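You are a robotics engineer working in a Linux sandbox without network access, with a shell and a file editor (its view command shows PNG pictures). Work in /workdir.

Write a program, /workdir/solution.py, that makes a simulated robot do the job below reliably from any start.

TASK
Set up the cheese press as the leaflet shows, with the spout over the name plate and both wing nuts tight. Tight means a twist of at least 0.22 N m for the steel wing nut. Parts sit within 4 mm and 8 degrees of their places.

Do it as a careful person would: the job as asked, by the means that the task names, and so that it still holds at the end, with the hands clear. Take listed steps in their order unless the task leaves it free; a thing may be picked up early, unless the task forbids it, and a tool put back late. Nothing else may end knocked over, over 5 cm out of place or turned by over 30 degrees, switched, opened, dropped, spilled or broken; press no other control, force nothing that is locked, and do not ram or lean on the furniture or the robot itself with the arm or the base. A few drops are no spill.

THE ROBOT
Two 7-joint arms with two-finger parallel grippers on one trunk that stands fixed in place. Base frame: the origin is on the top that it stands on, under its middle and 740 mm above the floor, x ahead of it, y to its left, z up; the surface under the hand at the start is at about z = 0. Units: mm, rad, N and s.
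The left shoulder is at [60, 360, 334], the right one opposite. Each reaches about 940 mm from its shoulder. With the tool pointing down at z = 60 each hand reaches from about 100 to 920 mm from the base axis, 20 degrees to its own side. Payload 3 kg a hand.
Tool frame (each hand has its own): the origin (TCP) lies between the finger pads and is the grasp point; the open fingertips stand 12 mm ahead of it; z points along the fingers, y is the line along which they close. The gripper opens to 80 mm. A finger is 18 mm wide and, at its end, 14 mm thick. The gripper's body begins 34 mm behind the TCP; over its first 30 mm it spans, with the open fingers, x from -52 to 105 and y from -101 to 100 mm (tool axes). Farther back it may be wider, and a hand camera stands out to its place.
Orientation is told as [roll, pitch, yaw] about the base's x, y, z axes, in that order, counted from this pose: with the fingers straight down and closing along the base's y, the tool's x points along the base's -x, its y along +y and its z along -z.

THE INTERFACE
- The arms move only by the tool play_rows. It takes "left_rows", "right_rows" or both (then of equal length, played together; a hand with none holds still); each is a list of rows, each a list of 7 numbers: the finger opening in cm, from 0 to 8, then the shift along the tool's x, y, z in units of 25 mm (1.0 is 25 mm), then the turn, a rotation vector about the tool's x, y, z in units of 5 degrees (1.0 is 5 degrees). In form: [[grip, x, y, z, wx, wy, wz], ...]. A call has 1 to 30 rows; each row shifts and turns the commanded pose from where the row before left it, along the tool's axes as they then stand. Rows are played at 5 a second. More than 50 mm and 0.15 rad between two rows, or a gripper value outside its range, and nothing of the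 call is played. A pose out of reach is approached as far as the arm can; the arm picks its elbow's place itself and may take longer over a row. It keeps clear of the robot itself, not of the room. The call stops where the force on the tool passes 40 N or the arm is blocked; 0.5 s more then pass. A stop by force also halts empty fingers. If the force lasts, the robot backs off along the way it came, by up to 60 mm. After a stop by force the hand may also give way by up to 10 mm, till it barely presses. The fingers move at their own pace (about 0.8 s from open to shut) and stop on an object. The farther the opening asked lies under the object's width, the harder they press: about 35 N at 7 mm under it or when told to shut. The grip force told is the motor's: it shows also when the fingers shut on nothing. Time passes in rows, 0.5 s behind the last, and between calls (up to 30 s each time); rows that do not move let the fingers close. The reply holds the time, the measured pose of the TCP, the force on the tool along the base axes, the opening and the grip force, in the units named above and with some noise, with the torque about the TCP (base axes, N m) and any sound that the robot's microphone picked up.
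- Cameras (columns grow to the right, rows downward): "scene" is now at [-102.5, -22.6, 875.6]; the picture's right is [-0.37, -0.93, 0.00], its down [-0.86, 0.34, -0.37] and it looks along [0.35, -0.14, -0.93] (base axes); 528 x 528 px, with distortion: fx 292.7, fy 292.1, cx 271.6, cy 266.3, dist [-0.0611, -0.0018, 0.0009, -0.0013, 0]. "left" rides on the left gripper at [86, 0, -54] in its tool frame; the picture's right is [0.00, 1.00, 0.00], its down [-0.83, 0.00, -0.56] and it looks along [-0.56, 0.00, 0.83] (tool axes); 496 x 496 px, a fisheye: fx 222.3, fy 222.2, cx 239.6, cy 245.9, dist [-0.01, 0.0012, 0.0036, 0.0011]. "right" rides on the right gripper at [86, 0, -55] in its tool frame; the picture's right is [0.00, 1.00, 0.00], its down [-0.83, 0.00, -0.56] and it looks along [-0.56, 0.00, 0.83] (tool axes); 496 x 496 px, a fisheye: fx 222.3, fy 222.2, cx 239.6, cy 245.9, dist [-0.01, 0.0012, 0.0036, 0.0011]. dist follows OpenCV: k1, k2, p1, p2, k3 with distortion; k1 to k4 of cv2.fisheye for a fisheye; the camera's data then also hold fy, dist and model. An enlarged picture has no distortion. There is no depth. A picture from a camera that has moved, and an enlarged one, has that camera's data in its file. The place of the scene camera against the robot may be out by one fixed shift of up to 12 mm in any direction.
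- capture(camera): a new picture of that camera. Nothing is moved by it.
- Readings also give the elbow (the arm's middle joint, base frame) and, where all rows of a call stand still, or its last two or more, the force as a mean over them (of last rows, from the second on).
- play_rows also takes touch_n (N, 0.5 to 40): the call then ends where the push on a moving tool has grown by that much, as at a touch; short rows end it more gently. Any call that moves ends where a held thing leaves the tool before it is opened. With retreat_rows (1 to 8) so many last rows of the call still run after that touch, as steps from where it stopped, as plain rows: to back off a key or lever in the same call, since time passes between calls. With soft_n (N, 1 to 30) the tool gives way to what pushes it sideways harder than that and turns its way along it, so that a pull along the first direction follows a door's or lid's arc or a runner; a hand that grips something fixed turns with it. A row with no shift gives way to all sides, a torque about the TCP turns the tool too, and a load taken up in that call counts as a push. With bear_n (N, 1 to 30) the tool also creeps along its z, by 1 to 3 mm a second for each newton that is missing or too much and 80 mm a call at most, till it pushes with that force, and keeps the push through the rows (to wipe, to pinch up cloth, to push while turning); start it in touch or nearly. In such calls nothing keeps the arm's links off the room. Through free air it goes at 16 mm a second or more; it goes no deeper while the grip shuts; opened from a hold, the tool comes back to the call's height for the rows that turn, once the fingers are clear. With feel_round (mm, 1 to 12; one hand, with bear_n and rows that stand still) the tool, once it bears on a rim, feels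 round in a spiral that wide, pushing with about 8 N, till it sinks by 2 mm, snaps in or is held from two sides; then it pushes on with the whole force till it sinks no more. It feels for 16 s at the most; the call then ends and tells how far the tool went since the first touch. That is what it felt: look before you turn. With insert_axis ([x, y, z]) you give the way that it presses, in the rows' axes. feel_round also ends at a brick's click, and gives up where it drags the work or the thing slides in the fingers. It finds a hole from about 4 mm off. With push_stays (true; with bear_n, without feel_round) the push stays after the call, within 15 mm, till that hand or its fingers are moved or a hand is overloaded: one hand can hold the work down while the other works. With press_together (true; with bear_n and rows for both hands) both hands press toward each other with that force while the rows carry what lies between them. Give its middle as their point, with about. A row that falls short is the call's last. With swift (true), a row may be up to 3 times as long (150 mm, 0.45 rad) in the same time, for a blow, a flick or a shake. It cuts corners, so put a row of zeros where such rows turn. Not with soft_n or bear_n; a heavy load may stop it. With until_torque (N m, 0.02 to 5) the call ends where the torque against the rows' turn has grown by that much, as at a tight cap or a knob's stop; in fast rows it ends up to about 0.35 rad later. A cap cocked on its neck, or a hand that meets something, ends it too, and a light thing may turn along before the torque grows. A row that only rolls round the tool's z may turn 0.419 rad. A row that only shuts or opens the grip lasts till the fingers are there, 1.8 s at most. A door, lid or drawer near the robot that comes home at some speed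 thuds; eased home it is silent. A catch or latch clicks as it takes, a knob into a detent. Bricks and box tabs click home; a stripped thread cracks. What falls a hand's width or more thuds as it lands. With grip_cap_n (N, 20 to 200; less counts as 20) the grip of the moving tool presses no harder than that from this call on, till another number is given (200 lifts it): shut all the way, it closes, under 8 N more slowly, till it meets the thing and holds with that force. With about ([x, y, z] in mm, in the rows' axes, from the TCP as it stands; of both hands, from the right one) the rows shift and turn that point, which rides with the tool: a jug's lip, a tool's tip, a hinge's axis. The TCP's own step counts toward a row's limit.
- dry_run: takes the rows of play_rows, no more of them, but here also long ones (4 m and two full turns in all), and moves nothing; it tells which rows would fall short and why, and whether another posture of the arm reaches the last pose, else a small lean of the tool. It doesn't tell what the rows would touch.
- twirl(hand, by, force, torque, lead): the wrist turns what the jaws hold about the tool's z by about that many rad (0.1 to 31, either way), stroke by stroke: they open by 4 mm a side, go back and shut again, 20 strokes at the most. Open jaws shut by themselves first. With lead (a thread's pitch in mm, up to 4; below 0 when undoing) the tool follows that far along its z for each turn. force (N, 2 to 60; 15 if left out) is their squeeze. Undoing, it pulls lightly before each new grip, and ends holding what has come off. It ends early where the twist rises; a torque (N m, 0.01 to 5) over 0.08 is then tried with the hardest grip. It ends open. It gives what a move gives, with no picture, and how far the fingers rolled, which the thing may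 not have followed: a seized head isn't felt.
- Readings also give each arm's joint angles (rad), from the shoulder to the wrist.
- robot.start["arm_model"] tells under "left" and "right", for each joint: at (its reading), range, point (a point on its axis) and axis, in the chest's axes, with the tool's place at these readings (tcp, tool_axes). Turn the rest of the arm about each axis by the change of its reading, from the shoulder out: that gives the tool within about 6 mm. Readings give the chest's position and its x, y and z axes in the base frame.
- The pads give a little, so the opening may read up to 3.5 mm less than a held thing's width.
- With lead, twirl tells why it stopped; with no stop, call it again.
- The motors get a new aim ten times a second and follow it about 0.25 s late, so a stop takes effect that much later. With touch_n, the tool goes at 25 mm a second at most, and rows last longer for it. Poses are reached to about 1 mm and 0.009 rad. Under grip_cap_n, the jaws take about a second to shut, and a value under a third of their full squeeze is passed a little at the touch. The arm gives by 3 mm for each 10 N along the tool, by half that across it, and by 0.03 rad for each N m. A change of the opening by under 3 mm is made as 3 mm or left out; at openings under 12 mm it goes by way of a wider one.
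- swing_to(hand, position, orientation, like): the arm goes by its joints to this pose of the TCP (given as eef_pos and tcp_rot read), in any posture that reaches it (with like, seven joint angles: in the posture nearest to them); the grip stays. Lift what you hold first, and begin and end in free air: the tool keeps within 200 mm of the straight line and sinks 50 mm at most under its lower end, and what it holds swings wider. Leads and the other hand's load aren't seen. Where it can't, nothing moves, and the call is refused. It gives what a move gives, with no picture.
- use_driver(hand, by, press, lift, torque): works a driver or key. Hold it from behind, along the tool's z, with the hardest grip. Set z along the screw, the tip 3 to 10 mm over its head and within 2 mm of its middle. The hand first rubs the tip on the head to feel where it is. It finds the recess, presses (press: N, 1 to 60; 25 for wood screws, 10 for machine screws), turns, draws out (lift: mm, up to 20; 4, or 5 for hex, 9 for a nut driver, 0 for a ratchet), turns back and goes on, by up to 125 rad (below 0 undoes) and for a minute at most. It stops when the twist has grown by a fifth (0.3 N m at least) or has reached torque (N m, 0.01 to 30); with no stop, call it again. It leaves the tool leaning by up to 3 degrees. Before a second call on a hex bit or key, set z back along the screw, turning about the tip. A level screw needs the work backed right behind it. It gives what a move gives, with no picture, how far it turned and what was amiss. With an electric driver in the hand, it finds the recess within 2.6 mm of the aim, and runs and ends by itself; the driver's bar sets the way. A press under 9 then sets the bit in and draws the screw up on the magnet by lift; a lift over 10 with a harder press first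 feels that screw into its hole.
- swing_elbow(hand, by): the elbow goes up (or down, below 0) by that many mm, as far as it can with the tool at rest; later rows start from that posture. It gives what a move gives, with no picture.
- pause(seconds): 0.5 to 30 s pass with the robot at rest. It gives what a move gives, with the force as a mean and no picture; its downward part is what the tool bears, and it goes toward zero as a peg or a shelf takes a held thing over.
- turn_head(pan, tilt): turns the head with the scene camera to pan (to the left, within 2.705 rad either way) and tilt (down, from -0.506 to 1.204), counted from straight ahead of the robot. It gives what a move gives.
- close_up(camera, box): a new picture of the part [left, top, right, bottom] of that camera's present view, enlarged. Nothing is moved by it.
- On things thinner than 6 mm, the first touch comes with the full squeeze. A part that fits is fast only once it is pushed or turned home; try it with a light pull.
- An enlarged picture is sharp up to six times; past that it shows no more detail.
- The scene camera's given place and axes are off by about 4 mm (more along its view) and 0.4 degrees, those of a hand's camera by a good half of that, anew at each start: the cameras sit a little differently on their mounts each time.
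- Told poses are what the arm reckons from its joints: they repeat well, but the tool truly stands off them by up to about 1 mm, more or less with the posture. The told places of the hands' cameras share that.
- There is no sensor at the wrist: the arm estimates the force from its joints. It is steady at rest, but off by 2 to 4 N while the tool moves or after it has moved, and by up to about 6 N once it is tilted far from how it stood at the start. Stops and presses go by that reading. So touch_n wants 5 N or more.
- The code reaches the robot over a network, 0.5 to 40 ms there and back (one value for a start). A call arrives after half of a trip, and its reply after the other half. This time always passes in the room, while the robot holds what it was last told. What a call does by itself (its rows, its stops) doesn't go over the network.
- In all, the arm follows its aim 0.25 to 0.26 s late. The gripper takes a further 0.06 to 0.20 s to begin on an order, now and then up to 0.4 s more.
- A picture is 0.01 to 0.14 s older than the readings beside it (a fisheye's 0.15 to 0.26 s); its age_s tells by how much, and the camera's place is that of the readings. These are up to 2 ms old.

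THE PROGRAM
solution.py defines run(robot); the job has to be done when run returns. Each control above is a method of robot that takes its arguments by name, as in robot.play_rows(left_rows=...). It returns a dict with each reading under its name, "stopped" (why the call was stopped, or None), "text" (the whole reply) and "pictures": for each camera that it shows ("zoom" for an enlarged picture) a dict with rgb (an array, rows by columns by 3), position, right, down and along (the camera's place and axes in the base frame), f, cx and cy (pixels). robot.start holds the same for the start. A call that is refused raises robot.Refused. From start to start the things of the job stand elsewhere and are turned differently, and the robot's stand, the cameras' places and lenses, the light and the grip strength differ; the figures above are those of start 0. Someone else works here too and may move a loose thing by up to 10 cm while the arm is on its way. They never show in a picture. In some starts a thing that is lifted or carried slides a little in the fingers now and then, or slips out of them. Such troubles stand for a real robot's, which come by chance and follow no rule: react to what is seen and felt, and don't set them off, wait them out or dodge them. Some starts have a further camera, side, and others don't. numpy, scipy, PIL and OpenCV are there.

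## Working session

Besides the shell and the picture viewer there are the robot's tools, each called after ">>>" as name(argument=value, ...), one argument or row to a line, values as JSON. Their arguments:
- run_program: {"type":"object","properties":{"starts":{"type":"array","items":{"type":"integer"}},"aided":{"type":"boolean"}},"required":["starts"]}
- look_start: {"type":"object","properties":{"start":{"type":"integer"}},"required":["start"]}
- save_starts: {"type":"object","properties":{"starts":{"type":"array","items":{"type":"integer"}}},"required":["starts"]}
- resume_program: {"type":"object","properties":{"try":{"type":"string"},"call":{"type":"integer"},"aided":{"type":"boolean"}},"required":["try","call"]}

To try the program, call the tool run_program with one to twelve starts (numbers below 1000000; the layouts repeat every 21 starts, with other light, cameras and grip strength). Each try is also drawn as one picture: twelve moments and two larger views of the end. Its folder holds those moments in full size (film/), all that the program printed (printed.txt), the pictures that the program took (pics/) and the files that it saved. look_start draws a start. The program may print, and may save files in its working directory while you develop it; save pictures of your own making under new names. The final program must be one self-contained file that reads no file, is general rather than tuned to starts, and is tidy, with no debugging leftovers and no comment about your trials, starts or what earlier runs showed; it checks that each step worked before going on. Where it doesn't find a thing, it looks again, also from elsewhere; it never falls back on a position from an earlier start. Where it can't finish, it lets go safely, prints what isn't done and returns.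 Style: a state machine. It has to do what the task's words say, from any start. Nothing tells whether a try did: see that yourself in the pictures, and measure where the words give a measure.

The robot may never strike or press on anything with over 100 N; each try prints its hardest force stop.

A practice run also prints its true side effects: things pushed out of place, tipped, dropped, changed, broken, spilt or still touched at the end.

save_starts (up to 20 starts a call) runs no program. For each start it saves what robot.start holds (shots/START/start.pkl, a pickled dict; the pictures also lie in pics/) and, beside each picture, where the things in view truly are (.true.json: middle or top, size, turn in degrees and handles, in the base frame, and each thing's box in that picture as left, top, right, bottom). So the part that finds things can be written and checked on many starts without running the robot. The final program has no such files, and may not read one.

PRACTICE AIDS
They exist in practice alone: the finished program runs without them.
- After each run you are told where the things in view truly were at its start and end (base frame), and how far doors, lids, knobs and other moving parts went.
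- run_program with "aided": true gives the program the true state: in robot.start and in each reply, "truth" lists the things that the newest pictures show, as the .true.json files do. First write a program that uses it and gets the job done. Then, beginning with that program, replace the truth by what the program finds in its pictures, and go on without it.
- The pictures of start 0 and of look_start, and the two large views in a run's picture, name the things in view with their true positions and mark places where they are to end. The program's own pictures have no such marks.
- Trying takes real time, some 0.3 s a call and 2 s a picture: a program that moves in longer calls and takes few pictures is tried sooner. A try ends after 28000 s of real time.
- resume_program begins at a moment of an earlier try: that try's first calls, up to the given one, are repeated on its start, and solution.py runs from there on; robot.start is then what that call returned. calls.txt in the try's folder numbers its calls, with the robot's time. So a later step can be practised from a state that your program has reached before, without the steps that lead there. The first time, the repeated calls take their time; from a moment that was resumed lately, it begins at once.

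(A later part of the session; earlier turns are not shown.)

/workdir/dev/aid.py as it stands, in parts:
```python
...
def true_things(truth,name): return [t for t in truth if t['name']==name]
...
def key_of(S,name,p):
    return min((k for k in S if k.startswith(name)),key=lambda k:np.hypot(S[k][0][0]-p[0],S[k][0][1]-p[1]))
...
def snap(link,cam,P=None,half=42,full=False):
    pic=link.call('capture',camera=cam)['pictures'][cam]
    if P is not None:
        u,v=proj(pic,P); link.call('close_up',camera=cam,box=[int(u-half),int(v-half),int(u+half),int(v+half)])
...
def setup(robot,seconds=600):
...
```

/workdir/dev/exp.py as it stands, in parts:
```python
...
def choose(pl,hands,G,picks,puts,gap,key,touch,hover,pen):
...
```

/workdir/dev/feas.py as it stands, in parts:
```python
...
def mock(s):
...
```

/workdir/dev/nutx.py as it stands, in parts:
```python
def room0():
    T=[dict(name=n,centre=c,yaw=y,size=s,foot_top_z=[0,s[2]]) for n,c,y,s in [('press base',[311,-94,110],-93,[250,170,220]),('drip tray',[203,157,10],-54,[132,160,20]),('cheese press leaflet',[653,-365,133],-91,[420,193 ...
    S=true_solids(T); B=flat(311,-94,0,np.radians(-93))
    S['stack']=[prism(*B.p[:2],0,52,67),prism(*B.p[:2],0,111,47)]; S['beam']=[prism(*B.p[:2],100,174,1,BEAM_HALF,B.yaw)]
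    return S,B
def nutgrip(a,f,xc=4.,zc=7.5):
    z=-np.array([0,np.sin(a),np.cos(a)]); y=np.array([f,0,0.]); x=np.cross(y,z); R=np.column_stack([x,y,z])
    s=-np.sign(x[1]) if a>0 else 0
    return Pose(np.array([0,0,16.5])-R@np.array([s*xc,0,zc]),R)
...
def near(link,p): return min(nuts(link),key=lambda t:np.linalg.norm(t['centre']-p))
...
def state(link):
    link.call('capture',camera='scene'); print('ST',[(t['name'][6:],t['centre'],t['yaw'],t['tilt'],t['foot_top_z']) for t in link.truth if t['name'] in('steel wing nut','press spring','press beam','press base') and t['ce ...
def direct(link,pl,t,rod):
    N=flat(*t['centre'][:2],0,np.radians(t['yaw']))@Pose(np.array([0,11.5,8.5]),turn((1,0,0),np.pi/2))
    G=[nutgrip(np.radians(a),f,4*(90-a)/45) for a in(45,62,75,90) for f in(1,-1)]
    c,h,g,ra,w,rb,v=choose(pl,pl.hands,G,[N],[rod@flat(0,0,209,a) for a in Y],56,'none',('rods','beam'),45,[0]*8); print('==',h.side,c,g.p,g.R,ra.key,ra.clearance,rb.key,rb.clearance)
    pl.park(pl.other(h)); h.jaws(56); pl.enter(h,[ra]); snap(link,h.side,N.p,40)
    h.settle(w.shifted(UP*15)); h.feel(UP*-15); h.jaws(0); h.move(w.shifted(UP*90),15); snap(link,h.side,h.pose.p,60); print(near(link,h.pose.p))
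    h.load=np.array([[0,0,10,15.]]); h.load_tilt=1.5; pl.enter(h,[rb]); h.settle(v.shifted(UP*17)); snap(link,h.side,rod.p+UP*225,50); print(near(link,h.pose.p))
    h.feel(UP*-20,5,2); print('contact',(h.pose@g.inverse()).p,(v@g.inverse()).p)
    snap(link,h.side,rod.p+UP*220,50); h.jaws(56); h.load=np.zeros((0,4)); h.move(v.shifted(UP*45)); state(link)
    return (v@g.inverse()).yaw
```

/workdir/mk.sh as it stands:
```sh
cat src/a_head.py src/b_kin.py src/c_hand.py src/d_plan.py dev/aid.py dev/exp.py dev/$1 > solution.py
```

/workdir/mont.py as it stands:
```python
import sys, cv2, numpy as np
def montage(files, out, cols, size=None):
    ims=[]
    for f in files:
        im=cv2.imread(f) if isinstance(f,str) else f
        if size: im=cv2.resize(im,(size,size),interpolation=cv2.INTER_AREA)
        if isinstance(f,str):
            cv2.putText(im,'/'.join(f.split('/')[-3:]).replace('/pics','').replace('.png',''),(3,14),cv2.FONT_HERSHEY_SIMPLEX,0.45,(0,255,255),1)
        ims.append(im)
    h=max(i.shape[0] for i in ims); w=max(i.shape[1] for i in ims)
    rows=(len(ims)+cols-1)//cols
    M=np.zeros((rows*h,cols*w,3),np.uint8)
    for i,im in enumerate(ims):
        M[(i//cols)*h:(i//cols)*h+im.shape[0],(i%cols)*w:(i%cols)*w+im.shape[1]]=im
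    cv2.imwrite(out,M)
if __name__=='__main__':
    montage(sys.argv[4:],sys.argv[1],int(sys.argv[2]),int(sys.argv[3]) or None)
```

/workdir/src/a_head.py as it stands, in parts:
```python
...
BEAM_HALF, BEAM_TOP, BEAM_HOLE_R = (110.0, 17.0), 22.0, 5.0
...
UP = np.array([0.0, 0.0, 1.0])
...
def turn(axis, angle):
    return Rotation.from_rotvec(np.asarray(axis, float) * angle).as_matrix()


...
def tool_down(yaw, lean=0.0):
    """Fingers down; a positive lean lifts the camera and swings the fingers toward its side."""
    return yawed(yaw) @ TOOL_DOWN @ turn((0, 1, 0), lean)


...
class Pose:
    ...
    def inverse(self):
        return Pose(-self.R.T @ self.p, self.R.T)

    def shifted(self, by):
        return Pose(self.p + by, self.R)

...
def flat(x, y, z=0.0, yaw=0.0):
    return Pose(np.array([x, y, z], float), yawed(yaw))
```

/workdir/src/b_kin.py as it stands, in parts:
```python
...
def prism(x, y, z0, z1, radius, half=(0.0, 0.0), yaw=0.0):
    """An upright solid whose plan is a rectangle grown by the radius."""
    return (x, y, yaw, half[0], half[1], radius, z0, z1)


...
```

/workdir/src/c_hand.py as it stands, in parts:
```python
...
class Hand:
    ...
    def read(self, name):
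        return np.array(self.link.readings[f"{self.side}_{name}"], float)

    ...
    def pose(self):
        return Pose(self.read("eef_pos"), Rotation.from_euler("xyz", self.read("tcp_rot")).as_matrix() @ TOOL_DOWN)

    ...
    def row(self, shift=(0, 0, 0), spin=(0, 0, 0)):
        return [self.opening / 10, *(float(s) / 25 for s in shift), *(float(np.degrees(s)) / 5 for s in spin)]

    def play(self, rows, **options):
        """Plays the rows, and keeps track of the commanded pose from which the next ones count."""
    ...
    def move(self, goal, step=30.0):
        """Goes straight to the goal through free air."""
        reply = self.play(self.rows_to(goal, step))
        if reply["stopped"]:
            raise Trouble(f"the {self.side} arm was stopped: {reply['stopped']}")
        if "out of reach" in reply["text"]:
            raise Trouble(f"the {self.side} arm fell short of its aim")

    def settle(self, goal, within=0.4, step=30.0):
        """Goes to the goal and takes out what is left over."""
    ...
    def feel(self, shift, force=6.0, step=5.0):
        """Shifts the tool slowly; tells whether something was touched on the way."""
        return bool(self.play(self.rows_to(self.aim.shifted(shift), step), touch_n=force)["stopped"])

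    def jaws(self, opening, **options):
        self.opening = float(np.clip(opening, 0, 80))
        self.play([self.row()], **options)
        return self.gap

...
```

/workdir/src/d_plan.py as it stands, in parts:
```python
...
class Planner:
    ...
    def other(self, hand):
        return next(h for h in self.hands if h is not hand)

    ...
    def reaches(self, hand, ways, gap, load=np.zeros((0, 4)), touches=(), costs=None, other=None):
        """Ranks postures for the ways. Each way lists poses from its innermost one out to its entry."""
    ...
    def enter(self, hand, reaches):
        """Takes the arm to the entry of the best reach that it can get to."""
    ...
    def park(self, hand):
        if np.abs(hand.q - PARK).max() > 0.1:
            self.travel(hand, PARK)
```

View /workdir/pics/m1.png

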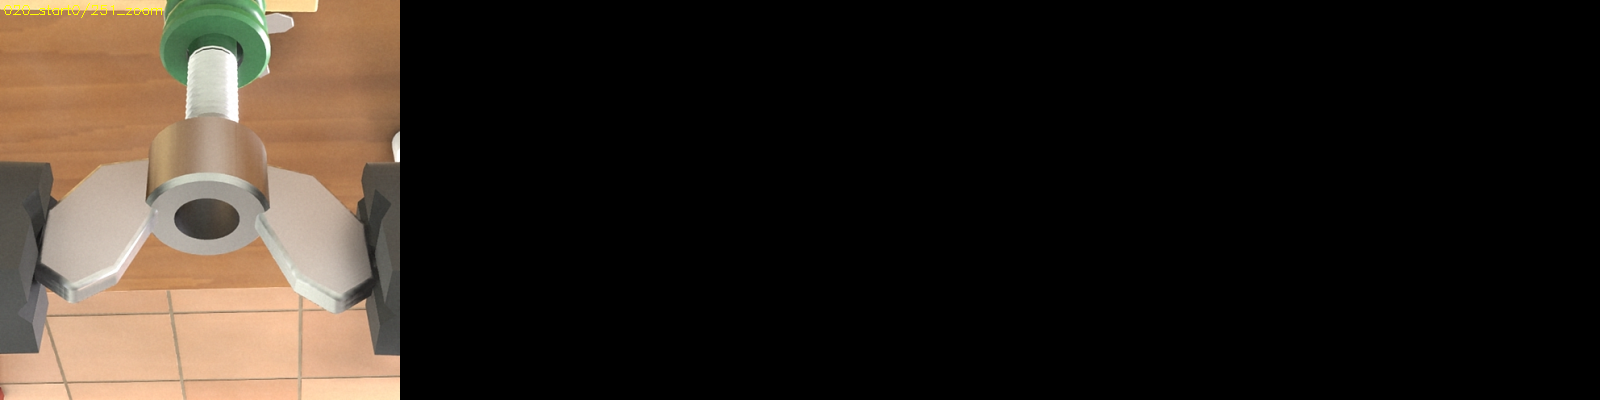

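```bash
cd /workdir; cat > dev/feas2.py <<'E'
exec(open('/workdir/dev/feas.py').read().split("if __name__")[0]+open('/workdir/dev/nutx.py').read())
Y=np.arange(24)*np.pi/12
for s in map(int,sys.argv[1:]):
    L,R,pl,T,B=mock(s); S=pl.solids
    for k in list(S):
        if k.startswith(('drip','curd','foll','push','press')): del S[k]
    S['stack']=[prism(*B.p[:2],0,52,67),prism(*B.p[:2],0,111,47)]; S['beam']=[prism(*B.p[:2],100,174,1,BEAM_HALF,B.yaw)]
    AF=[(a,f) for a in(45,62,75,90) for f in(1,-1)]+[(110,1),(110,-1)]
    G=[nutgrip(np.radians(a),f,4*(90-a)/45) for a,f in AF]
    def show(h,poses,gap,touch,hover):
        W=[(i,P@g) for i,g in enumerate(G) for P in poses]; A={}
        for r in pl.reaches(h,[[w,w.shifted(UP*hover)] for i,w in W],gap,touches=touch): A.setdefault(W[r.index][0],r)
        return h.side[0]+':'+' '.join('%2d'%min(99,A[i].clearance) if i in A else ' .' for i in range(len(G)))
    for t in true_things(T,'steel wing nut'):
        N=flat(*t['centre'][:2],0,np.radians(t['yaw']))@Pose(np.array([0,11.5,8.5]),turn((1,0,0),np.pi/2))
        print(s,'nut',*[show(h,[N],56,(key_of(S,'steel',N.p),'table'),70) for h in(L,R)],t['centre'][:2],t['yaw'])
    for x in(-88,88): print(s,'rod',*[show(h,[B@flat(x,0,209,a) for a in Y],56,('rods','beam'),40) for h in(L,R)])
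E
(timeout 500 python dev/feas2.py 0 1 2 3 4 5 6 7 8 9 > /tmp/a & timeout 500 python dev/feas2.py 10 11 12 13 14 15 16 17 18 19 > /tmp/b; wait); cat /tmp/a /tmp/b
```

```text
0 nut l: .  .  .  .  .  .  .  .  .  . r: .  .  .  .  .  .  .  .  .  . [142.0, -194.0] -22.0
0 nut l: .  .  .  .  .  .  .  .  .  . r:13  . 30 10 31 31 30 33 25 27 [261.0, -504.0] 119.0
0 rod l:41 41 39 39 27 35 30 28  . 12 r:41 41 39 39 38 37 28 28  . 12
0 rod l:41 41 39 39 35 35 20 21  .  9 r:41 41 39 39 38 35 25 24  .  9
1 nut l: .  .  .  .  .  . 28 28  8 27 r:13  . 30 10 31 31 25 33  8 22 [313.0, -382.0] -15.0
1 nut l: .  . 30 10 31 25 33 33 18 18 r: .  . 30 10 31 25 33 33 25 22 [351.0, -261.0] 82.0
1 rod l:41 41 39 39 38 38 33 28  . 12 r:41 41 39 39 35 38 31 27  . 12
1 rod l:37 37 30 30 38 38 31 28  . 12 r:35 39 39 31 27 25 20 21  .  9
2 nut l: .  .  .  .  .  .  .  .  .  . r:13  . 30 10 31 31 33 33  4  . [220.0, -527.0] -8.0
2 nut l: 6  . 13 10 18 18 22 22 16 16 r: 6  . 13 10 18 18 22 22 17 17 [305.0, -285.0] 93.0
2 rod l:41 41 39 39 38 38 29 27  . 12 r:41 41 39 39 38 37 29 27  . 12
2 rod l:41 41 36 36 27 32 31 21  . 12 r:41 41 39 39 27 35 31 28  . 12
3 nut l: .  .  .  .  .  .  .  .  .  . r: .  .  .  .  .  .  .  .  .  . [200.0, -295.0] -141.0
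3 nut l: .  .  .  .  .  .  .  .  7  7 r: .  .  .  .  .  .  .  .  7  . [214.0, 134.0] -175.0
3 rod l:41 41 28 30 28 28 28 24  .  9 r:27 39 30 30 27 25  6 17  .  3
3 rod l:41 41 39 39 36 36 26 27  .  7 r:41 41 31 39 36 36 26 28  . 12
4 nut l: .  .  .  .  .  .  .  .  .  . r:13  . 30 10 31 31 33 33 25 27 [328.0, -514.0] 4.0
4 nut l: .  .  .  .  .  .  .  .  .  . r: .  .  .  .  .  6  .  .  .  . [214.0, -365.0] 95.0
4 rod l:27 40 38 38 27 25  6 10  .  3 r:41 41 39 39 31 31 26 22  .  7
4 rod l:41 41 39 31 38 38 33 28  .  9 r:41 41 39 39 38 37 28 28  .  9
5 nut l:13  . 20  . 16 16 33 33 25 27 r:13  . 25 10 19 18 33 33 25 27 [283.0, -82.0] -85.0
5 nut l: .  .  .  .  .  .  . 20  .  . r: .  .  .  .  .  .  .  .  .  . [83.0, 153.0] 136.0
5 rod l:41 41 37 37 32 32 26 27  .  7 r:28 28 32 32 10 20  . 10  .  .
5 rod l:41 41 39 39 38 37 26 27  .  7 r:37 41 26 26 38 37 26 27  . 12
6 nut l:11  . 11 10 11 11 12 12  .  . r:11  .  .  . 11 11 12 12  .  . [228.0, -246.0] 65.0
6 nut l: 8  . 20 10 24 24 28 28 25 27 r:12  . 20 10 24 24 28 28 25 27 [285.0, -187.0] -5.0
6 rod l:27 27 39 39 38 35 20 21  .  9 r:33 33 22 23 12 19 28 27  . 12
6 rod l:41 41 39 39 38 38 27 27  . 12 r: .  .  .  .  .  .  .  .  .  .
7 nut l: 3  .  8  8 11 11 15 15 17 17 r: 3  .  8  8 11 11 15 15 17 17 [256.0, -179.0] 43.0
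7 nut l: .  . 15  8 22 22 26 26 23 24 r: .  . 15  . 23 23 26 26 23 24 [318.0, -180.0] -104.0
7 rod l:41 41 39 26 38 38 33 28  . 12 r:41 41 39 39 37 37 20 28  . 12
7 rod l:41 41 31 39 38 37 26 24  .  7 r:41 41 39 31 27 25 26 22  .  7
8 nut l: .  .  .  .  .  .  .  .  .  . r: .  .  .  .  .  .  .  .  .  . [155.0, -245.0] 98.0
8 nut l: .  .  .  .  .  .  .  .  .  . r: .  .  .  .  .  . 15  . 25 19 [426.0, -592.0] 131.0
8 rod l:34 34 30 30 27 27 20 21  . 12 r:41 38 39 39 27 35 31 28  . 12
8 rod l:31 41 26 34 24 32 26 27  . 12 r:41 41 31 31 38 37 26 28  . 12
9 nut l: .  .  .  .  .  .  .  .  .  . r: .  .  .  . 31 31 33 33 25 27 [159.0, -609.0] -113.0
9 nut l: .  .  .  .  .  .  .  .  .  . r:13  . 13 10  .  .  .  .  .  . [288.0, -407.0] 42.0
9 rod l:41 41 39 39 38 38 36 32  . 12 r:41 41 39 39 38 38 28 28  . 12
9 rod l:32 32 34 34 38 35 20 21  .  3 r:41 41 39 39 38 38 36 32  . 12
10 nut l: .  .  .  .  .  .  .  .  .  . r: .  . 25 10  3 31  . 13  .  . [424.0, -419.0] -100.0
10 nut l: .  .  .  .  .  .  .  .  .  . r:13  . 30 10 31 31 33 33 25 27 [281.0, -619.0] -2.0
10 rod l:41 41 29 39 38 38 28 24  . 12 r:41 41 39 39 38 37 28 27  . 12
10 rod l:41 41 36 36 11 27 20 28  . 12 r:41 41 39 39 38 38 26 22  .  9
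11 nut l: .  .  .  .  .  .  .  .  .  . r: .  .  .  .  .  .  .  . 12  . [178.0, -283.0] -90.0
11 nut l: .  .  .  .  7  .  4  4  .  . r: .  . 10 10  7  .  4  4  .  . [255.0, -173.0] -64.0
11 rod l:41 41 39 39 38 38 28 28  .  9 r:41 41 39 39 38 38 28 28  . 12
11 rod l:28 28 35 35 27 25 20 21  .  3 r:35 36 39 39 27 25 20 21  .  9
12 nut l: .  .  .  .  .  .  .  . 16  6 r: .  .  .  .  .  .  .  .  .  . [128.0, 35.0] -29.0
12 nut l: .  .  .  .  .  .  .  .  7  . r: .  .  .  .  .  .  .  .  7  . [451.0, -116.0] 108.0
12 rod l:27 27 39 25 38 27 31 25  . 11 r:41 27 31 31 12 14 25 25  .  9
12 rod l:35 41 39 31 27 35 31 28  . 12 r:35 41 39 29 27 25 31 28  . 12
13 nut l: .  .  .  .  .  .  .  .  9  9 r: .  .  .  .  .  .  .  .  9  9 [240.0, -321.0] -15.0
13 nut l: .  .  .  .  .  .  .  .  .  . r:13  . 30 10 31 31 33 33 19 27 [340.0, -478.0] 60.0
13 rod l:39 39 32 32 28 28 23 21  .  9 r:41 41 39 39 38 35 26 26  .  9
13 rod l:41 41 28 39 38 30 29 24  . 12 r:41 41 39 39 38 37 29 28  . 12
14 nut l: .  . 19  . 16  6 21 21 25 27 r: .  . 29  . 18 12 33 33 25 27 [224.0, -112.0] -97.0
14 nut l: .  .  .  .  .  .  .  .  .  . r: .  .  .  .  .  .  .  .  .  . [413.0, -62.0] 137.0
14 rod l:41 41 33 33 31 31 28 24  .  9 r:41 41 33 33 27 25  6 10  .  3
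14 rod l:41 41 39 39 38 38 26 27  .  7 r:35 41 39 29 27 25 26 22  .  7
15 nut l: .  .  .  .  .  .  9  .  .  . r: .  .  .  .  .  .  .  .  .  . [84.0, 158.0] -21.0
15 nut l:13  . 30 10 25 25 16 17  .  . r:13  . 30 10 31 31 21 27  .  . [238.0, -244.0] 94.0
15 rod l:41 41 39 39 38 38 26 27  .  7 r:41 41 38 38 38 38 26 22  .  9
15 rod l:41 41 39 39 38 38 28 28  .  9 r:25 41 29 29 27 25  6 10  .  .
16 nut l:12  . 30 10 27 31 29 33 25 20 r:13  . 30 10 31 31 33 27 25 27 [316.0, -167.0] -18.0
16 nut l: .  .  .  .  .  .  .  .  .  . r: .  .  .  .  .  .  .  .  .  . [479.0, -139.0] 90.0
16 rod l:41 41 39 39 38 35 31 28  . 12 r:35 30 39 31 27 25 31 28  . 12
16 rod l:27 41 27 38 30 34 25 28  .  9 r:41 41 39 39 38 38 31 28  .  9
17 nut l: .  . 15 10  5  5  .  .  .  . r:13  . 18 10 11 11  .  .  .  . [232.0, -306.0] 37.0
17 nut l:13  . 22 10 27 27 28 28  . 16 r:13  . 22 10 27 27 16 16  . 26 [210.0, -34.0] 51.0
17 rod l:41 41 39 39 38 35 31 28  . 12 r:35 41 39 39 38 35 20 21  .  9
17 rod l:41 41 36 36 38 38 27 27  . 12 r:41 41 28 39 38 38 27 28  . 12
18 nut l: .  .  .  .  .  .  .  .  .  . r: .  .  .  .  .  .  .  . 15 15 [433.0, -551.0] 52.0
18 nut l: .  .  .  .  .  .  .  .  .  . r:13  . 30 10 27 19 30 28 25 27 [227.0, -585.0] 105.0
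18 rod l:35 34 39 29 27 25 31 21  .  9 r:30 30 39 39 27 35 31 28  . 12
18 rod l:41 41 39 39 38 38 31 27  . 12 r:41 41 39 39 38 37 29 27  . 12
19 nut l: .  .  .  .  .  .  .  .  .  . r: .  .  .  .  .  .  .  .  .  . [480.0, -169.0] 6.0
19 nut l:13  . 15 10  .  .  .  .  .  . r: .  . 30  . 31 31 33 33 25 27 [334.0, -458.0] -145.0
19 rod l:34 34 39 39 38 35 31 28  . 12 r:26 26 27 31 27 25 20 21  .  9
19 rod l:41 41 39 39 38 38 33 28  . 12 r:41 41 39 39 38 37 29 27  . 12
```

```bash
cd /workdir; cat > dev/feas3.py <<'E'
exec(open('/workdir/dev/feas.py').read().split("if __name__")[0]+open('/workdir/dev/nutx.py').read())
Y=np.arange(24)*np.pi/12
for s in map(int,sys.argv[1:]):
    L,R,pl,T,B=mock(s); S=pl.solids
    for k in list(S):
        if k.startswith(('drip','curd','foll','push','press')): del S[k]
    S['stack']=[prism(*B.p[:2],0,52,67),prism(*B.p[:2],0,111,47)]; S['beam']=[prism(*B.p[:2],100,174,1,BEAM_HALF,B.yaw)]
    for t in true_things(T,'steel wing nut'):
        N=flat(*t['centre'][:2],0,np.radians(t['yaw']))
        W=[(i%12,N@Pose(np.array([0,0,8.5]),tool_down(a,l))@Pose(-np.array([-4*l/.78,0,7.5]),np.eye(3))) for i,a in enumerate(Y) for l in(0,.26,-.26,.52,-.48,.78)]
        out=[]
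        for h in(L,R):
            A={}
            for r in pl.reaches(h,[[w,w.shifted(UP*70)] for i,w in W],50,touches=(key_of(S,'steel',N.p),'table')): A[W[r.index][0]]=max(A.get(W[r.index][0],0),r.clearance)
            out.append(h.side[0]+':'+' '.join('%2d'%min(99,A[i]) if i in A else ' .' for i in range(12)))
        print('%2d'%s,*out,t['centre'][:2],t['yaw'])
E
(timeout 500 python dev/feas3.py 0 3 4 5 8 11  > /tmp/a & timeout 500 python dev/feas3.py  12 13 14 15 16 19 > /tmp/b; wait); cat /tmp/a /tmp/b
```

```text
 0 l: .  . 16 16 13  9  6  3  8 10  9  . r: .  .  5 14 14 14 14 14 14  9  .  . [142.0, -194.0] -22.0
 0 l: .  .  .  .  .  .  .  .  .  .  .  . r:33 33 33 33 33 33 33 33 33 33 33 33 [261.0, -504.0] 119.0
 3 l:16 20 13  .  .  .  .  5 13 13 13 13 r:25 25 13  .  .  .  .  . 17 25 25 25 [200.0, -295.0] -141.0
 3 l:28 23 22 18 15 13  8  .  3 23 28 28 r:22 27 21 18 15 13  8  .  3 18 25 19 [214.0, 134.0] -175.0
 4 l: .  .  .  .  .  .  .  .  .  .  .  . r:33 33 33 33 33 33 33 33 33 33 33 33 [328.0, -514.0] 4.0
 4 l: .  .  .  .  .  .  .  .  .  .  .  . r: .  . 13  .  .  . 10  .  .  .  .  . [214.0, -365.0] 95.0
 5 l:33 33 33 33 33 33 33 29 29 28 33 33 r:33 28 28 33 33 33 33 33 33 33 33 33 [283.0, -82.0] -85.0
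 5 l: 4  4 13  7  4 12 23 19  . 11 22 18 r: .  4 13 11  .  .  .  .  .  .  .  . [83.0, 153.0] 136.0
 8 l: .  .  .  .  .  .  .  .  .  .  .  . r: .  .  .  .  .  .  4  8  .  .  .  . [155.0, -245.0] 98.0
 8 l: .  .  .  .  .  .  .  .  .  .  .  . r: .  . 22 28 29 29 30 29 29 28 22 13 [426.0, -592.0] 131.0
11 l: .  .  .  .  . 13 11 11 11 10 13 12 r: .  .  .  .  .  4 10  9  9 10 13  . [178.0, -283.0] -90.0
11 l:28 23 18 18 13  8  6 17 29 28 28 28 r:28 23 18 18 13  8  8 17 29 28 28 28 [255.0, -173.0] -64.0
12 l:14 21 16 22 21 22 14 12  .  .  . 13 r:14 13 13 13 13 13 13 11  .  .  . 13 [128.0, 35.0] -29.0
12 l: .  .  .  .  3 11  6  .  .  .  .  . r: .  .  .  .  3 11  6  .  .  .  .  . [451.0, -116.0] 108.0
13 l:25 23 22 23 22 17 11  .  .  . 12 23 r:28 28 28 28 29 26 11  .  4 13 25 28 [240.0, -321.0] -15.0
13 l: .  .  .  .  .  .  .  .  .  .  .  . r:33 33 33 33 33 33 33 33 33 33 33 33 [340.0, -478.0] 60.0
14 l:33 33 33 33 33 29 30 29 29 28 32 33 r:29 29 29 33 33 33 33 33 33 33 30 29 [224.0, -112.0] -97.0
14 l: .  6  6  6  6 10  .  .  .  .  .  . r: . 16 21 13 13 10  .  .  .  .  .  . [413.0, -62.0] 137.0
15 l:13 13  .  3 13 20  6  6 19 27 15  6 r:13 13  .  .  .  .  .  .  .  .  .  5 [84.0, 158.0] -21.0
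15 l:28 18 21 28 32 29 28 27 25 30 33 33 r:28 18 21 28 33 33 33 33 33 33 33 33 [238.0, -244.0] 94.0
16 l:33 33 28 28 27 29 33 33 33 33 33 33 r:33 33 33 33 33 33 33 33 33 33 33 33 [316.0, -167.0] -18.0
16 l: .  .  .  .  .  .  .  .  .  .  .  . r: .  .  .  .  .  .  .  .  .  .  .  . [479.0, -139.0] 90.0
19 l: .  .  .  .  .  .  .  .  .  .  .  . r: .  .  .  .  .  .  .  .  .  .  .  . [480.0, -169.0] 6.0
19 l: .  . 13 13 20 18 17 13  .  .  .  . r:33 33 33 33 33 33 33 33 33 33 33 33 [334.0, -458.0] -145.0
```

```bash
cd /workdir; python - <<'E'
s=open('dev/nutx.py').read()
s=s.replace("def direct(link,pl,t,rod):","def direct(link,pl,t,rod,off=(0,0,0),AA=(45,62,75,90)):").replace("for a in(45,62,75,90) for f in(1,-1)]\n    c,h","for a in AA for f in(1,-1)]\n    c,h")
s=s.replace("h.settle(v.shifted(UP*17));","h.settle(v.shifted(UP*17+off));")
s=s.replace("    snap(link,h.side,rod.p+UP*220,50); h.jaws(56)","""    if (h.pose@g.inverse()).p[2]>213:
        h.play([h.row()]*3,bear_n=6,feel_round=5,insert_axis=(h.aim.R.T@-UP).tolist()); print('felt',(h.pose@g.inverse()).p); state(link)
    snap(link,h.side,rod.p+UP*220,50); h.jaws(56)""")
s+='''
def relay(link,pl,t,spot):
    N=flat(*t['centre'][:2],0,np.radians(t['yaw']))
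    G=[Pose(np.array([0,-3,8.5]),tool_down(a,l))@Pose(-np.array([-4*l/.78,0,7.5]),np.eye(3)) for a in(np.pi/6,7*np.pi/6) for l in(0,.26,-.26,.52,-.48)]
    c,h,g,ra,w,rb,v=choose(pl,pl.hands,G,[N],[flat(*spot,0,a) for a in(0,np.pi)],50,'none',('table',),70,[0]*len(G)); print('==',h.side,c,g.p,ra.key,ra.clearance,rb.key,rb.clearance)
    pl.park(pl.other(h)); h.jaws(50); pl.enter(h,[ra]); h.settle(w.shifted(UP*15)); h.feel(UP*-15); h.jaws(0); h.move(w.shifted(UP*90),15); snap(link,h.side,h.pose.p,60); print(near(link,h.pose.p))
    h.load=np.array([[0,0,10,25.]]); h.load_tilt=1.5; pl.enter(h,[rb]); h.move(v.shifted(UP*10)); h.feel(UP*-11,5,2); h.jaws(50); h.load=np.zeros((0,4)); h.move(v.shifted(UP*70)); snap(link,h.side); t=near(link,v.p); print(t); return t
'''
open('dev/nutx.py','w').write(s)
E
cat dev/nutx.py - > dev/e8.py <<'E'
def run(robot):
    link,L,R,pl=setup(robot); pl.solids,B=room0()
    print('YAW',direct(link,pl,dict(centre=[261,-504,9],yaw=119),B@flat(88,0),(2.2,0,0),(90,)))
    t=relay(link,pl,dict(centre=[142,-194,9],yaw=-22),(380,-420))
    print('YAW',direct(link,pl,t,B@flat(-88,0),(0,2.8,0),(62,)))
    pl.park(L); pl.park(R); state(link)
E
sh mk.sh e8.py
```

```text
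(no output)
```

>>> resume_program(
  try="017_start0",
  call=166,
  aided=true,
)

```text
start 0: the program crashed; ended at 230 s after 31 calls; force stops 0; side effects: none; picture: runs/021_start0/film.png
truly, at the start (base frame, mm): press base middle [311.0, -94.0, 110.0], turned -93.0 degrees; drip tray middle [141.0, 159.0, 10.0], turned -54.0 degrees; curd hoop middle [522.0, -27.0, 38.0], turned 119.0 degrees; follower disc middle [173.0, -608.0, 18.0], turned -178.0 degrees; pusher block middle [327.0, 158.0, 26.0], turned -165.0 degrees; press beam middle [407.0, -448.0, 11.0], turned 57.0 degrees; press spring middle [288.0, -387.0, 16.0], turned 48.0 degrees; press spring middle [215.0, -255.0, 16.0], turned 158.0 degrees; steel wing nut middle [142.0, -194.0, 9.0], turned -22.0 degrees; steel wing nut middle [261.0, -504.0, 9.0], turned 119.0 degrees; cheese press leaflet middle [653.0, -365.0, 133.0], turned -91.0 degrees; canning jar middle [690.0, 280.0, 84.0], turned -76.0 degrees; canning jar middle [620.0, -730.0, 63.0], turned -104.0 degrees; canning jar middle [680.0, 400.0, 63.0], turned -90.0 degrees
truly, at the end (base frame, mm): press base middle [311.0, -94.0, 110.0], turned -93.0 degrees; drip tray middle [203.0, 157.0, 10.0], turned -54.0 degrees; curd hoop middle [311.0, -95.0, 70.0], turned 87.0 degrees; follower disc middle [312.0, -94.0, 98.0], turned 146.0 degrees; pusher block middle [311.0, -94.0, 118.0], turned 177.0 degrees; press beam middle [312.0, -94.0, 155.0], turned -93.0 degrees; press spring middle [315.0, -7.0, 182.0], turned -20.0 degrees; press spring middle [306.0, -183.0, 182.0], turned -153.0 degrees; steel wing nut middle [142.0, -194.0, 9.0], turned -22.0 degrees; steel wing nut middle [306.0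, -182.0, 221.0], turned -122.0 degrees; cheese press leaflet middle [653.0, -365.0, 133.0], turned -91.0 degrees
0.9 p[315.2, -186.2, 236.0] r[1.985, 1.571, 1.405] F[1.2, 2.5, 5.2] T[-0.35, -0.36, 0.34] g40.8/35 {'touch_n': 5} ["stopped in row 6 (right hand): the force on the tool changed by as much as was asked; the commanded pose now lies on the row's line, as far along as the tool got"]  
contact [ 308.93 -182.09  219.5 ] [ 306.39 -181.88  209.  ]
  #25 play_ r t226.8 p[312.0, -186.7, 225.3] r[2.836, 1.571, 2.257] F[2.8, 2.8, 5.9] T[-0.52, -0.35, 0.59] g40.8/34 {'bear_n': 6, 'feel_round': 5, 'insert_axis': [-0.9999999792586127, 0.0001864500071933617, 8.19705356883138e-05]} ['the right tool went since the first touch: [-3.1, -0.8, -10.5]', 'stopped in row 3 (right hand): it sank and bears again, or is held from two sides; the commanded pose is now the measured one']  
felt [ 305.72 -182.6   208.8 ]
ST [('base', [311.0, -94.0, 110.0], -93.0, 0, [0.0, 220.0]), ('beam', [312.0, -94.0, 155.0], -93.0, 0, [144.0, 166.0]), ('spring', [315.0, -7.0, 182.0], -20.0, 0, [166.0, 198.0]), ('spring', [306.0, -183.0, 182.0], -153.0, 0, [166.0, 198.0]), ('wing nut', [306.0, -182.0, 221.0], -123.0, 0, [209.0, 232.0])]
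  #29 play_ r t227.8 p[312.1, -186.7, 225.2] r[2.878, 1.571, 2.298] F[2.8, 2.8, 5.8] T[-0.53, -0.39, 0.56] g56.0/0    
  #30 play_ r t229.7 p[312.7, -185.4, 270.0] r[2.902, 1.571, 2.323] F[1.4, 2.4, 3.8] T[-0.3, -0.33, 0.17] g56.0/0    
ST [('base', [311.0, -94.0, 110.0], -93.0, 0, [0.0, 220.0]), ('beam', [312.0, -94.0, 155.0], -93.0, 0, [144.0, 166.0]), ('spring', [315.0, -7.0, 182.0], -20.0, 0, [166.0, 198.0]), ('spring', [306.0, -183.0, 182.0], -153.0, 0, [166.0, 198.0]), ('wing nut', [306.0, -182.0, 221.0], -122.0, 0, [209.0, 232.0])]
YAW -2.146754979953026
Traceback (most recent call last):
  File "solution.py", line 696, in run
    t=relay(link,pl,dict(centre=[142,-194,9],yaw=-22),(380,-420))
  File "solution.py", line 690, in relay
    c,h,g,ra,w,rb,v=choose(pl,pl.hands,G,[N],[flat(*spot,0,a) for a in(0,np.pi)],50,'none',('table',),70,[0]*len(G)); print('==',h.side,c,g.p,ra.key,ra.clearance,rb.key,rb.clearance)
                    ~~~~~~^^^^^^^^^^^^^^^^^^^^^^^^^^^^^^^^^^^^^^^^^^^^^^^^^^^^^^^^^^^^^^^^^^^^^^^^^^^^^^^^^^^^^^^^^^
  File "solution.py", line 623, in choose
    return min(out,key=lambda o:o[0])
ValueError: min() iterable argument is empty
```

```bash
cd /workdir; d=$(ls -d runs/* | tail -1); echo $d; grep -E '^[^ ]|feel_r' $d/printed.txt | cut -c1-460; tail -1 $d/calls.txt; python mont.py pics/m1.png 5 320 $(ls $d/pics/*_zoom.png | tail -9)
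```

```text
runs/021_start0
== right 3.157976197172811 [ 0.   7.5 16.5] [[ 0. -1. -0.]
{'name': 'steel wing nut', 'centre': [261.0, -504.0, 98.0], 'size': [42.0, 17.0, 23.0], 'yaw': 119.0, 'tilt': 90, 'foot_top_z': [89.0, 106.0]}
solution.py:534: UserWarning: Gimbal lock detected. Setting third angle to zero since it is not possible to uniquely determine all angles.
{'name': 'steel wing nut', 'centre': [309.0, -181.0, 238.0], 'size': [42.0, 17.0, 23.0], 'yaw': -123.0, 'tilt': 0, 'foot_top_z': [226.0, 249.0]}
contact [ 308.93 -182.09  219.5 ] [ 306.39 -181.88  209.  ]
  #25 play_ r t226.8 p[312.0, -186.7, 225.3] r[2.836, 1.571, 2.257] F[2.8, 2.8, 5.9] T[-0.52, -0.35, 0.59] g40.8/34 {'bear_n': 6, 'feel_round': 5, 'insert_axis': [-0.9999999792586127, 0.0001864500071933617, 8.19705356883138e-05]} ['the right tool went since the first touch: [-3.1, -0.8, -10.5]', 'stopped in row 3 (right hand): it sank and bears again, or is held from two sides; the commanded pose is now the measured one']  
felt [ 305.72 -182.6   208.8 ]
ST [('base', [311.0, -94.0, 110.0], -93.0, 0, [0.0, 220.0]), ('beam', [312.0, -94.0, 155.0], -93.0, 0, [144.0, 166.0]), ('spring', [315.0, -7.0, 182.0], -20.0, 0, [166.0, 198.0]), ('spring', [306.0, -183.0, 182.0], -153.0, 0, [166.0, 198.0]), ('wing nut', [306.0, -182.0, 221.0], -123.0, 0, [209.0, 232.0])]
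ST [('base', [311.0, -94.0, 110.0], -93.0, 0, [0.0, 220.0]), ('beam', [312.0, -94.0, 155.0], -93.0, 0, [144.0, 166.0]), ('spring', [315.0, -7.0, 182.0], -20.0, 0, [166.0, 198.0]), ('spring', [306.0, -183.0, 182.0], -153.0, 0, [166.0, 198.0]), ('wing nut', [306.0, -182.0, 221.0], -122.0, 0, [209.0, 232.0])]
YAW -2.146754979953026
Traceback (most recent call last):
ValueError: min() iterable argument is empty
196 229.7 s capture
```

View /workdir/pics/m1.png

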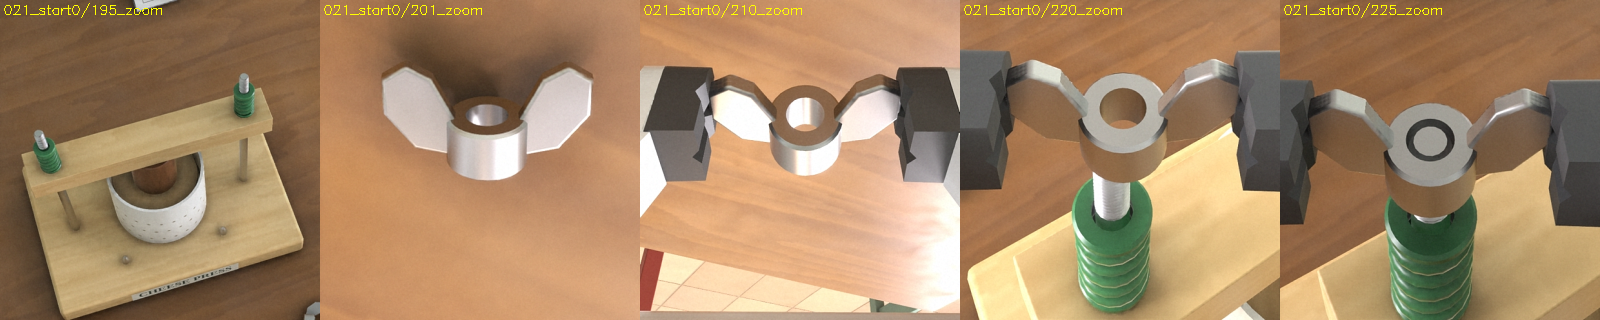

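```bash
cd /workdir; sed -i 's/\[flat(\*spot,0,a) for a in(0,np.pi)\]/[flat(*spot,0,a) for a in Y[::3]]/' dev/nutx.py; cat dev/nutx.py - > dev/e8.py <<'E'
def run(robot):
    link,L,R,pl=setup(robot); pl.solids,B=room0(); pl.park(R)
    t=relay(link,pl,dict(centre=[142,-194,9],yaw=-22),(480,150))
    print('YAW',direct(link,pl,t,B@flat(-88,0),(0,2.8,0),(62,)))
    pl.park(L); pl.park(R); state(link)
E
sh mk.sh e8.py
```

```text
(no output)
```

>>> resume_program(
  try="021_start0",
  call=196,
  aided=true,
)

```text
start 0: the program ran to its end; ended at 282 s after 46 calls; force stops 0; side effects: none; picture: runs/022_start0/film.png
truly, at the start (base frame, mm): press base middle [311.0, -94.0, 110.0], turned -93.0 degrees; drip tray middle [141.0, 159.0, 10.0], turned -54.0 degrees; curd hoop middle [522.0, -27.0, 38.0], turned 119.0 degrees; follower disc middle [173.0, -608.0, 18.0], turned -178.0 degrees; pusher block middle [327.0, 158.0, 26.0], turned -165.0 degrees; press beam middle [407.0, -448.0, 11.0], turned 57.0 degrees; press spring middle [288.0, -387.0, 16.0], turned 48.0 degrees; press spring middle [215.0, -255.0, 16.0], turned 158.0 degrees; steel wing nut middle [142.0, -194.0, 9.0], turned -22.0 degrees; steel wing nut middle [261.0, -504.0, 9.0], turned 119.0 degrees; cheese press leaflet middle [653.0, -365.0, 133.0], turned -91.0 degrees; canning jar middle [690.0, 280.0, 84.0], turned -76.0 degrees; canning jar middle [620.0, -730.0, 63.0], turned -104.0 degrees; canning jar middle [680.0, 400.0, 63.0], turned -90.0 degrees
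truly, at the end (base frame, mm): press base middle [311.0, -94.0, 110.0], turned -93.0 degrees; drip tray middle [203.0, 157.0, 10.0], turned -54.0 degrees; curd hoop middle [311.0, -95.0, 70.0], turned 87.0 degrees; follower disc middle [312.0, -94.0, 98.0], turned 146.0 degrees; pusher block middle [311.0, -94.0, 118.0], turned 177.0 degrees; press beam middle [311.0, -94.0, 155.0], turned -93.0 degrees; press spring middle [316.0, -7.0, 182.0], turned -20.0 degrees; press spring middle [306.0, -183.0, 182.0], turned -153.0 degrees; steel wing nut middle [307.0, 75.0, 8.0], turned -17.0 degrees; steel wing nut middle [306.0, -182.0, 221.0], turned -121.0 degrees
3, -0.05, -0.25] g39.6/35    
{'name': 'steel wing nut', 'centre': [315.0, -3.0, 238.0], 'size': [42.0, 17.0, 23.0], 'yaw': -126.0, 'tilt': 0, 'foot_top_z': [226.0, 249.0]}
  #36 play_ l t272.6 p[322.8, -5.3, 237.9] r[0.002, -1.075, 2.829] F[-1.2, -0.9, -0.4] T[-0.06, 0.06, -0.27] g39.6/35 {'touch_n': 5} ["stopped in row 5 (left hand): the force on the tool changed by as much as was asked; the commanded pose now lies on the row's line, as far along as the tool got"]  
contact [315.5   -2.97 220.02] [315.61  -6.12 209.  ]
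  #37 play_ l t273.9 p[322.5, -5.1, 235.5] r[0.002, -1.077, 2.829] F[-0.4, -1.7, -0.6] T[-0.02, 0.06, -0.27] g0.0/23 {'bear_n': 6, 'feel_round': 5, 'insert_axis': [0.8795901504337889, -0.0009514638521740393, 0.47573129177761936]} ['the left tool went since the first touch: [0.0, 0.0, -2.1]', 'heard: thud', 'stopped in row 3 (left hand): the held thing left the tool; the commanded pose is now the measured one']  
felt [315.16  -2.76 217.64]
ST [('base', [311.0, -94.0, 110.0], -93.0, 0, [0.0, 220.0]), ('beam', [311.0, -94.0, 155.0], -93.0, 0, [144.0, 166.0]), ('spring', [316.0, -7.0, 182.0], -20.0, 0, [166.0, 198.0]), ('spring', [306.0, -183.0, 182.0], -153.0, 0, [166.0, 198.0]), ('wing nut', [306.0, -182.0, 221.0], -121.0, 0, [209.0, 232.0])]
  #41 play_ l t275.2 p[322.5, -5.1, 235.5] r[0.002, -1.077, 2.829] F[-0.7, -1.6, -0.4] T[-0.03, 0.03, -0.28] g56.2/0    
  #42 play_ l t276.4 p[323.1, -8.7, 272.3] r[0.0, -1.082, 2.831] F[-1.0, -1.5, -3.4] T[-0.07, 0.22, -0.49] g56.2/0    
ST [('base', [311.0, -94.0, 110.0], -93.0, 0, [0.0, 220.0]), ('beam', [311.0, -94.0, 155.0], -93.0, 0, [144.0, 166.0]), ('spring', [316.0, -7.0, 182.0], -20.0, 0, [166.0, 198.0]), ('spring', [306.0, -183.0, 182.0], -153.0, 0, [166.0, 198.0]), ('wing nut', [306.0, -182.0, 221.0], -121.0, 0, [209.0, 232.0])]
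YAW -1.8849555921538768
  #44 swing l t277.9 p[323.5, -8.7, 332.4] r[0.0, -1.08, 2.831] F[-1.6, -2.8, -1.1] T[-0.1, 0.03, -0.63] g56.2/0   qerr 0.01 [ 0.65  0.33  0.1   1.73  0.42  2.07 -2.68]
  #45 swing l t282.3 p[422.2, 360.0, 700.3] r[-0.002, -0.004, 0.0] F[0.2, -0.2, -1.1] T[0.12, -0.01, -0.18] g56.2/0   qerr 0.01 [-0.01 -0.35  0.01  1.45  0.01  2.04 -0.  ]
ST [('base', [311.0, -94.0, 110.0], -93.0, 0, [0.0, 220.0]), ('beam', [311.0, -94.0, 155.0], -93.0, 0, [144.0, 166.0]), ('spring', [316.0, -7.0, 182.0], -20.0, 0, [166.0, 198.0]), ('spring', [306.0, -183.0, 182.0], -153.0, 0, [166.0, 198.0]), ('wing nut', [306.0, -182.0, 221.0], -121.0, 0, [209.0, 232.0])]
```

```bash
cd /workdir; d=$(ls -d runs/* | tail -1); echo $d; grep -E '^[^ S]|feel_r' $d/printed.txt | cut -c1-400; tail -1 $d/calls.txt; python mont.py pics/m1.png 5 320 $(ls $d/pics/*_zoom.png | tail -5)
```

```text
runs/022_start0
== left 2.4355851662270336 [ 0.55 -2.68 16.09] [1.03 0.66 0.34 2.11 0.12 0.43 1.34] 13.951995849609375 [0.45 0.51 0.01 2.28 0.08 0.61 0.13] 45.511985778808594
{'name': 'steel wing nut', 'centre': [144.0, -202.0, 99.0], 'size': [42.0, 17.0, 23.0], 'yaw': -16.0, 'tilt': 97, 'foot_top_z': [87.0, 111.0]}
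{'name': 'steel wing nut', 'centre': [480.0, 141.0, 8.0], 'size': [42.0, 17.0, 23.0], 'yaw': -40.0, 'tilt': 90, 'foot_top_z': [-6.0, 22.0]}
== left 1.4505083193800683 [ 0.    7.79 17.82] [[ 0.    1.   -0.  ]
{'name': 'steel wing nut', 'centre': [480.0, 141.0, 98.0], 'size': [42.0, 17.0, 23.0], 'yaw': -40.0, 'tilt': 90, 'foot_top_z': [84.0, 113.0]}
{'name': 'steel wing nut', 'centre': [315.0, -3.0, 238.0], 'size': [42.0, 17.0, 23.0], 'yaw': -126.0, 'tilt': 0, 'foot_top_z': [226.0, 249.0]}
contact [315.5   -2.97 220.02] [315.61  -6.12 209.  ]
  #37 play_ l t273.9 p[322.5, -5.1, 235.5] r[0.002, -1.077, 2.829] F[-0.4, -1.7, -0.6] T[-0.02, 0.06, -0.27] g0.0/23 {'bear_n': 6, 'feel_round': 5, 'insert_axis': [0.8795901504337889, -0.0009514638521740393, 0.47573129177761936]} ['the left tool went since the first touch: [0.0, 0.0, -2.1]', 'heard: thud', 'stopped in row 3 (left hand): the held thing left the tool; the commanded pose is now the m
felt [315.16  -2.76 217.64]
YAW -1.8849555921538768
242 282.3 s capture
```

View /workdir/pics/m1.png

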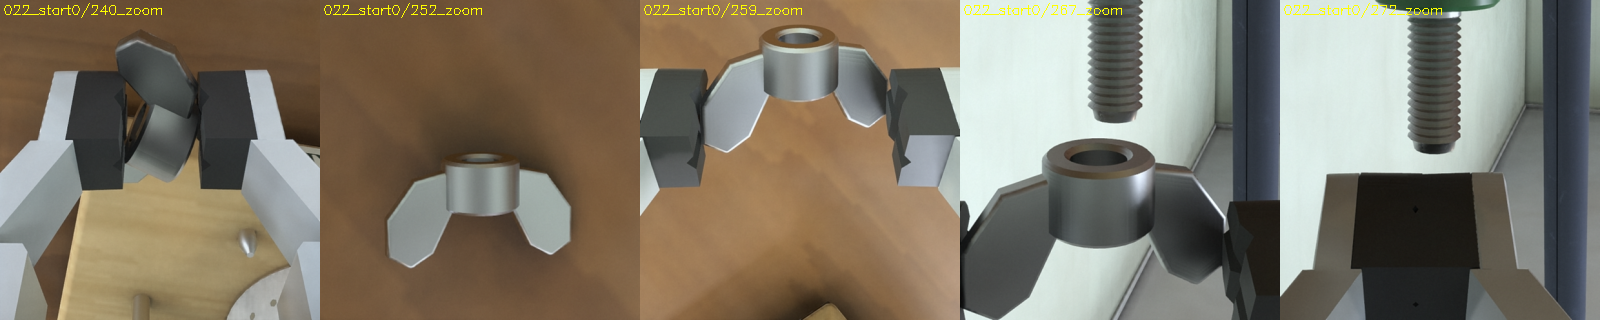

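```bash
cd /workdir; python - <<'E'
s=open('dev/nutx.py').read()
s=s.replace("G=[nutgrip(np.radians(a),f,4*(90-a)/45) for a in AA for f in(1,-1)]","G=[nutgrip(np.radians(a),f,4*(90-a)/45,4.5+2.3*min(1,(90-a)/28)) for a in AA for f in(1,-1)]")
s=s.replace("    h.settle(w.shifted(UP*15)); h.feel(UP*-15); h.jaws(0); h.move(w.shifted(UP*90),15); snap(link,h.side,h.pose.p,60); print(near(link,h.pose.p))\n    h.load=np.array([[0,0,10,15.]]); h.load_tilt=1.5","    print(near(link,N.p)); h.jaws(20); h.settle(w.shifted(UP*22)); h.feel(UP*-12.5); h.move(w.shifted(UP*22),5); h.jaws(56); snap(link,h.side,N.p,50); print('levelled',near(link,N.p))\n    h.feel(UP*-22); h.jaws(0); h.move(w.shifted(UP*90),15); snap(link,h.side,h.pose.p,60); print(near(link,h.pose.p),h.gap)\n    h.load=np.array([[0,0,10,15.]]); h.load_tilt=1.5")
open('dev/nutx.py','w').write(s)
E
cat dev/nutx.py - > dev/e8.py <<'E'
def run(robot):
    link,L,R,pl=setup(robot); pl.solids,B=room0(); state(link); t=near(link,np.array([307,75,8])); print(t)
    t=relay(link,pl,t,(480,150))
    print('YAW',direct(link,pl,t,B@flat(-88,0),(0,2.8,0),(62,)))
    pl.park(L); pl.park(R); state(link)
E
sh mk.sh e8.py
```

```text
(no output)
```

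>>> resume_program(
  try="022_start0",
  call=242,
  aided=true,
)

```text
start 0: the program crashed; ended at 282 s after 1 calls; force stops 0; side effects: none; picture: runs/023_start0/film.png
truly, at the start (base frame, mm): press base middle [311.0, -94.0, 110.0], turned -93.0 degrees; drip tray middle [141.0, 159.0, 10.0], turned -54.0 degrees; curd hoop middle [522.0, -27.0, 38.0], turned 119.0 degrees; follower disc middle [173.0, -608.0, 18.0], turned -178.0 degrees; pusher block middle [327.0, 158.0, 26.0], turned -165.0 degrees; press beam middle [407.0, -448.0, 11.0], turned 57.0 degrees; press spring middle [288.0, -387.0, 16.0], turned 48.0 degrees; press spring middle [215.0, -255.0, 16.0], turned 158.0 degrees; steel wing nut middle [142.0, -194.0, 9.0], turned -22.0 degrees; steel wing nut middle [261.0, -504.0, 9.0], turned 119.0 degrees; cheese press leaflet middle [653.0, -365.0, 133.0], turned -91.0 degrees; canning jar middle [690.0, 280.0, 84.0], turned -76.0 degrees; canning jar middle [620.0, -730.0, 63.0], turned -104.0 degrees; canning jar middle [680.0, 400.0, 63.0], turned -90.0 degrees
truly, at the end (base frame, mm): press base middle [311.0, -94.0, 110.0], turned -93.0 degrees; drip tray middle [203.0, 157.0, 10.0], turned -54.0 degrees; curd hoop middle [311.0, -95.0, 70.0], turned 87.0 degrees; follower disc middle [312.0, -94.0, 98.0], turned 146.0 degrees; pusher block middle [311.0, -94.0, 118.0], turned 177.0 degrees; press beam middle [311.0, -94.0, 155.0], turned -93.0 degrees; press spring middle [316.0, -7.0, 182.0], turned -20.0 degrees; press spring middle [306.0, -183.0, 182.0], turned -153.0 degrees; steel wing nut middle [307.0, 75.0, 8.0], turned -17.0 degrees; steel wing nut middle [306.0, -182.0, 221.0],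 turned -121.0 degrees
ST [('base', [311.0, -94.0, 110.0], -93.0, 0, [0.0, 220.0]), ('beam', [311.0, -94.0, 155.0], -93.0, 0, [144.0, 166.0]), ('spring', [316.0, -7.0, 182.0], -20.0, 0, [166.0, 198.0]), ('spring', [306.0, -183.0, 182.0], -153.0, 0, [166.0, 198.0]), ('wing nut', [306.0, -182.0, 221.0], -121.0, 0, [209.0, 232.0])]
{'name': 'steel wing nut', 'centre': [307.0, 75.0, 8.0], 'size': [42.0, 17.0, 23.0], 'yaw': -17.0, 'tilt': 90, 'foot_top_z': [-6.0, 22.0]}
Traceback (most recent call last):
  File "solution.py", line 696, in run
    t=relay(link,pl,t,(480,150))
  File "solution.py", line 691, in relay
    c,h,g,ra,w,rb,v=choose(pl,pl.hands,G,[N],[flat(*spot,0,a) for a in Y[::3]],50,'none',('table',),70,[0]*len(G)); print('==',h.side,c,g.p,ra.key,ra.clearance,rb.key,rb.clearance)
                    ~~~~~~^^^^^^^^^^^^^^^^^^^^^^^^^^^^^^^^^^^^^^^^^^^^^^^^^^^^^^^^^^^^^^^^^^^^^^^^^^^^^^^^^^^^^^^^
  File "solution.py", line 623, in choose
    return min(out,key=lambda o:o[0])
ValueError: min() iterable argument is empty
```

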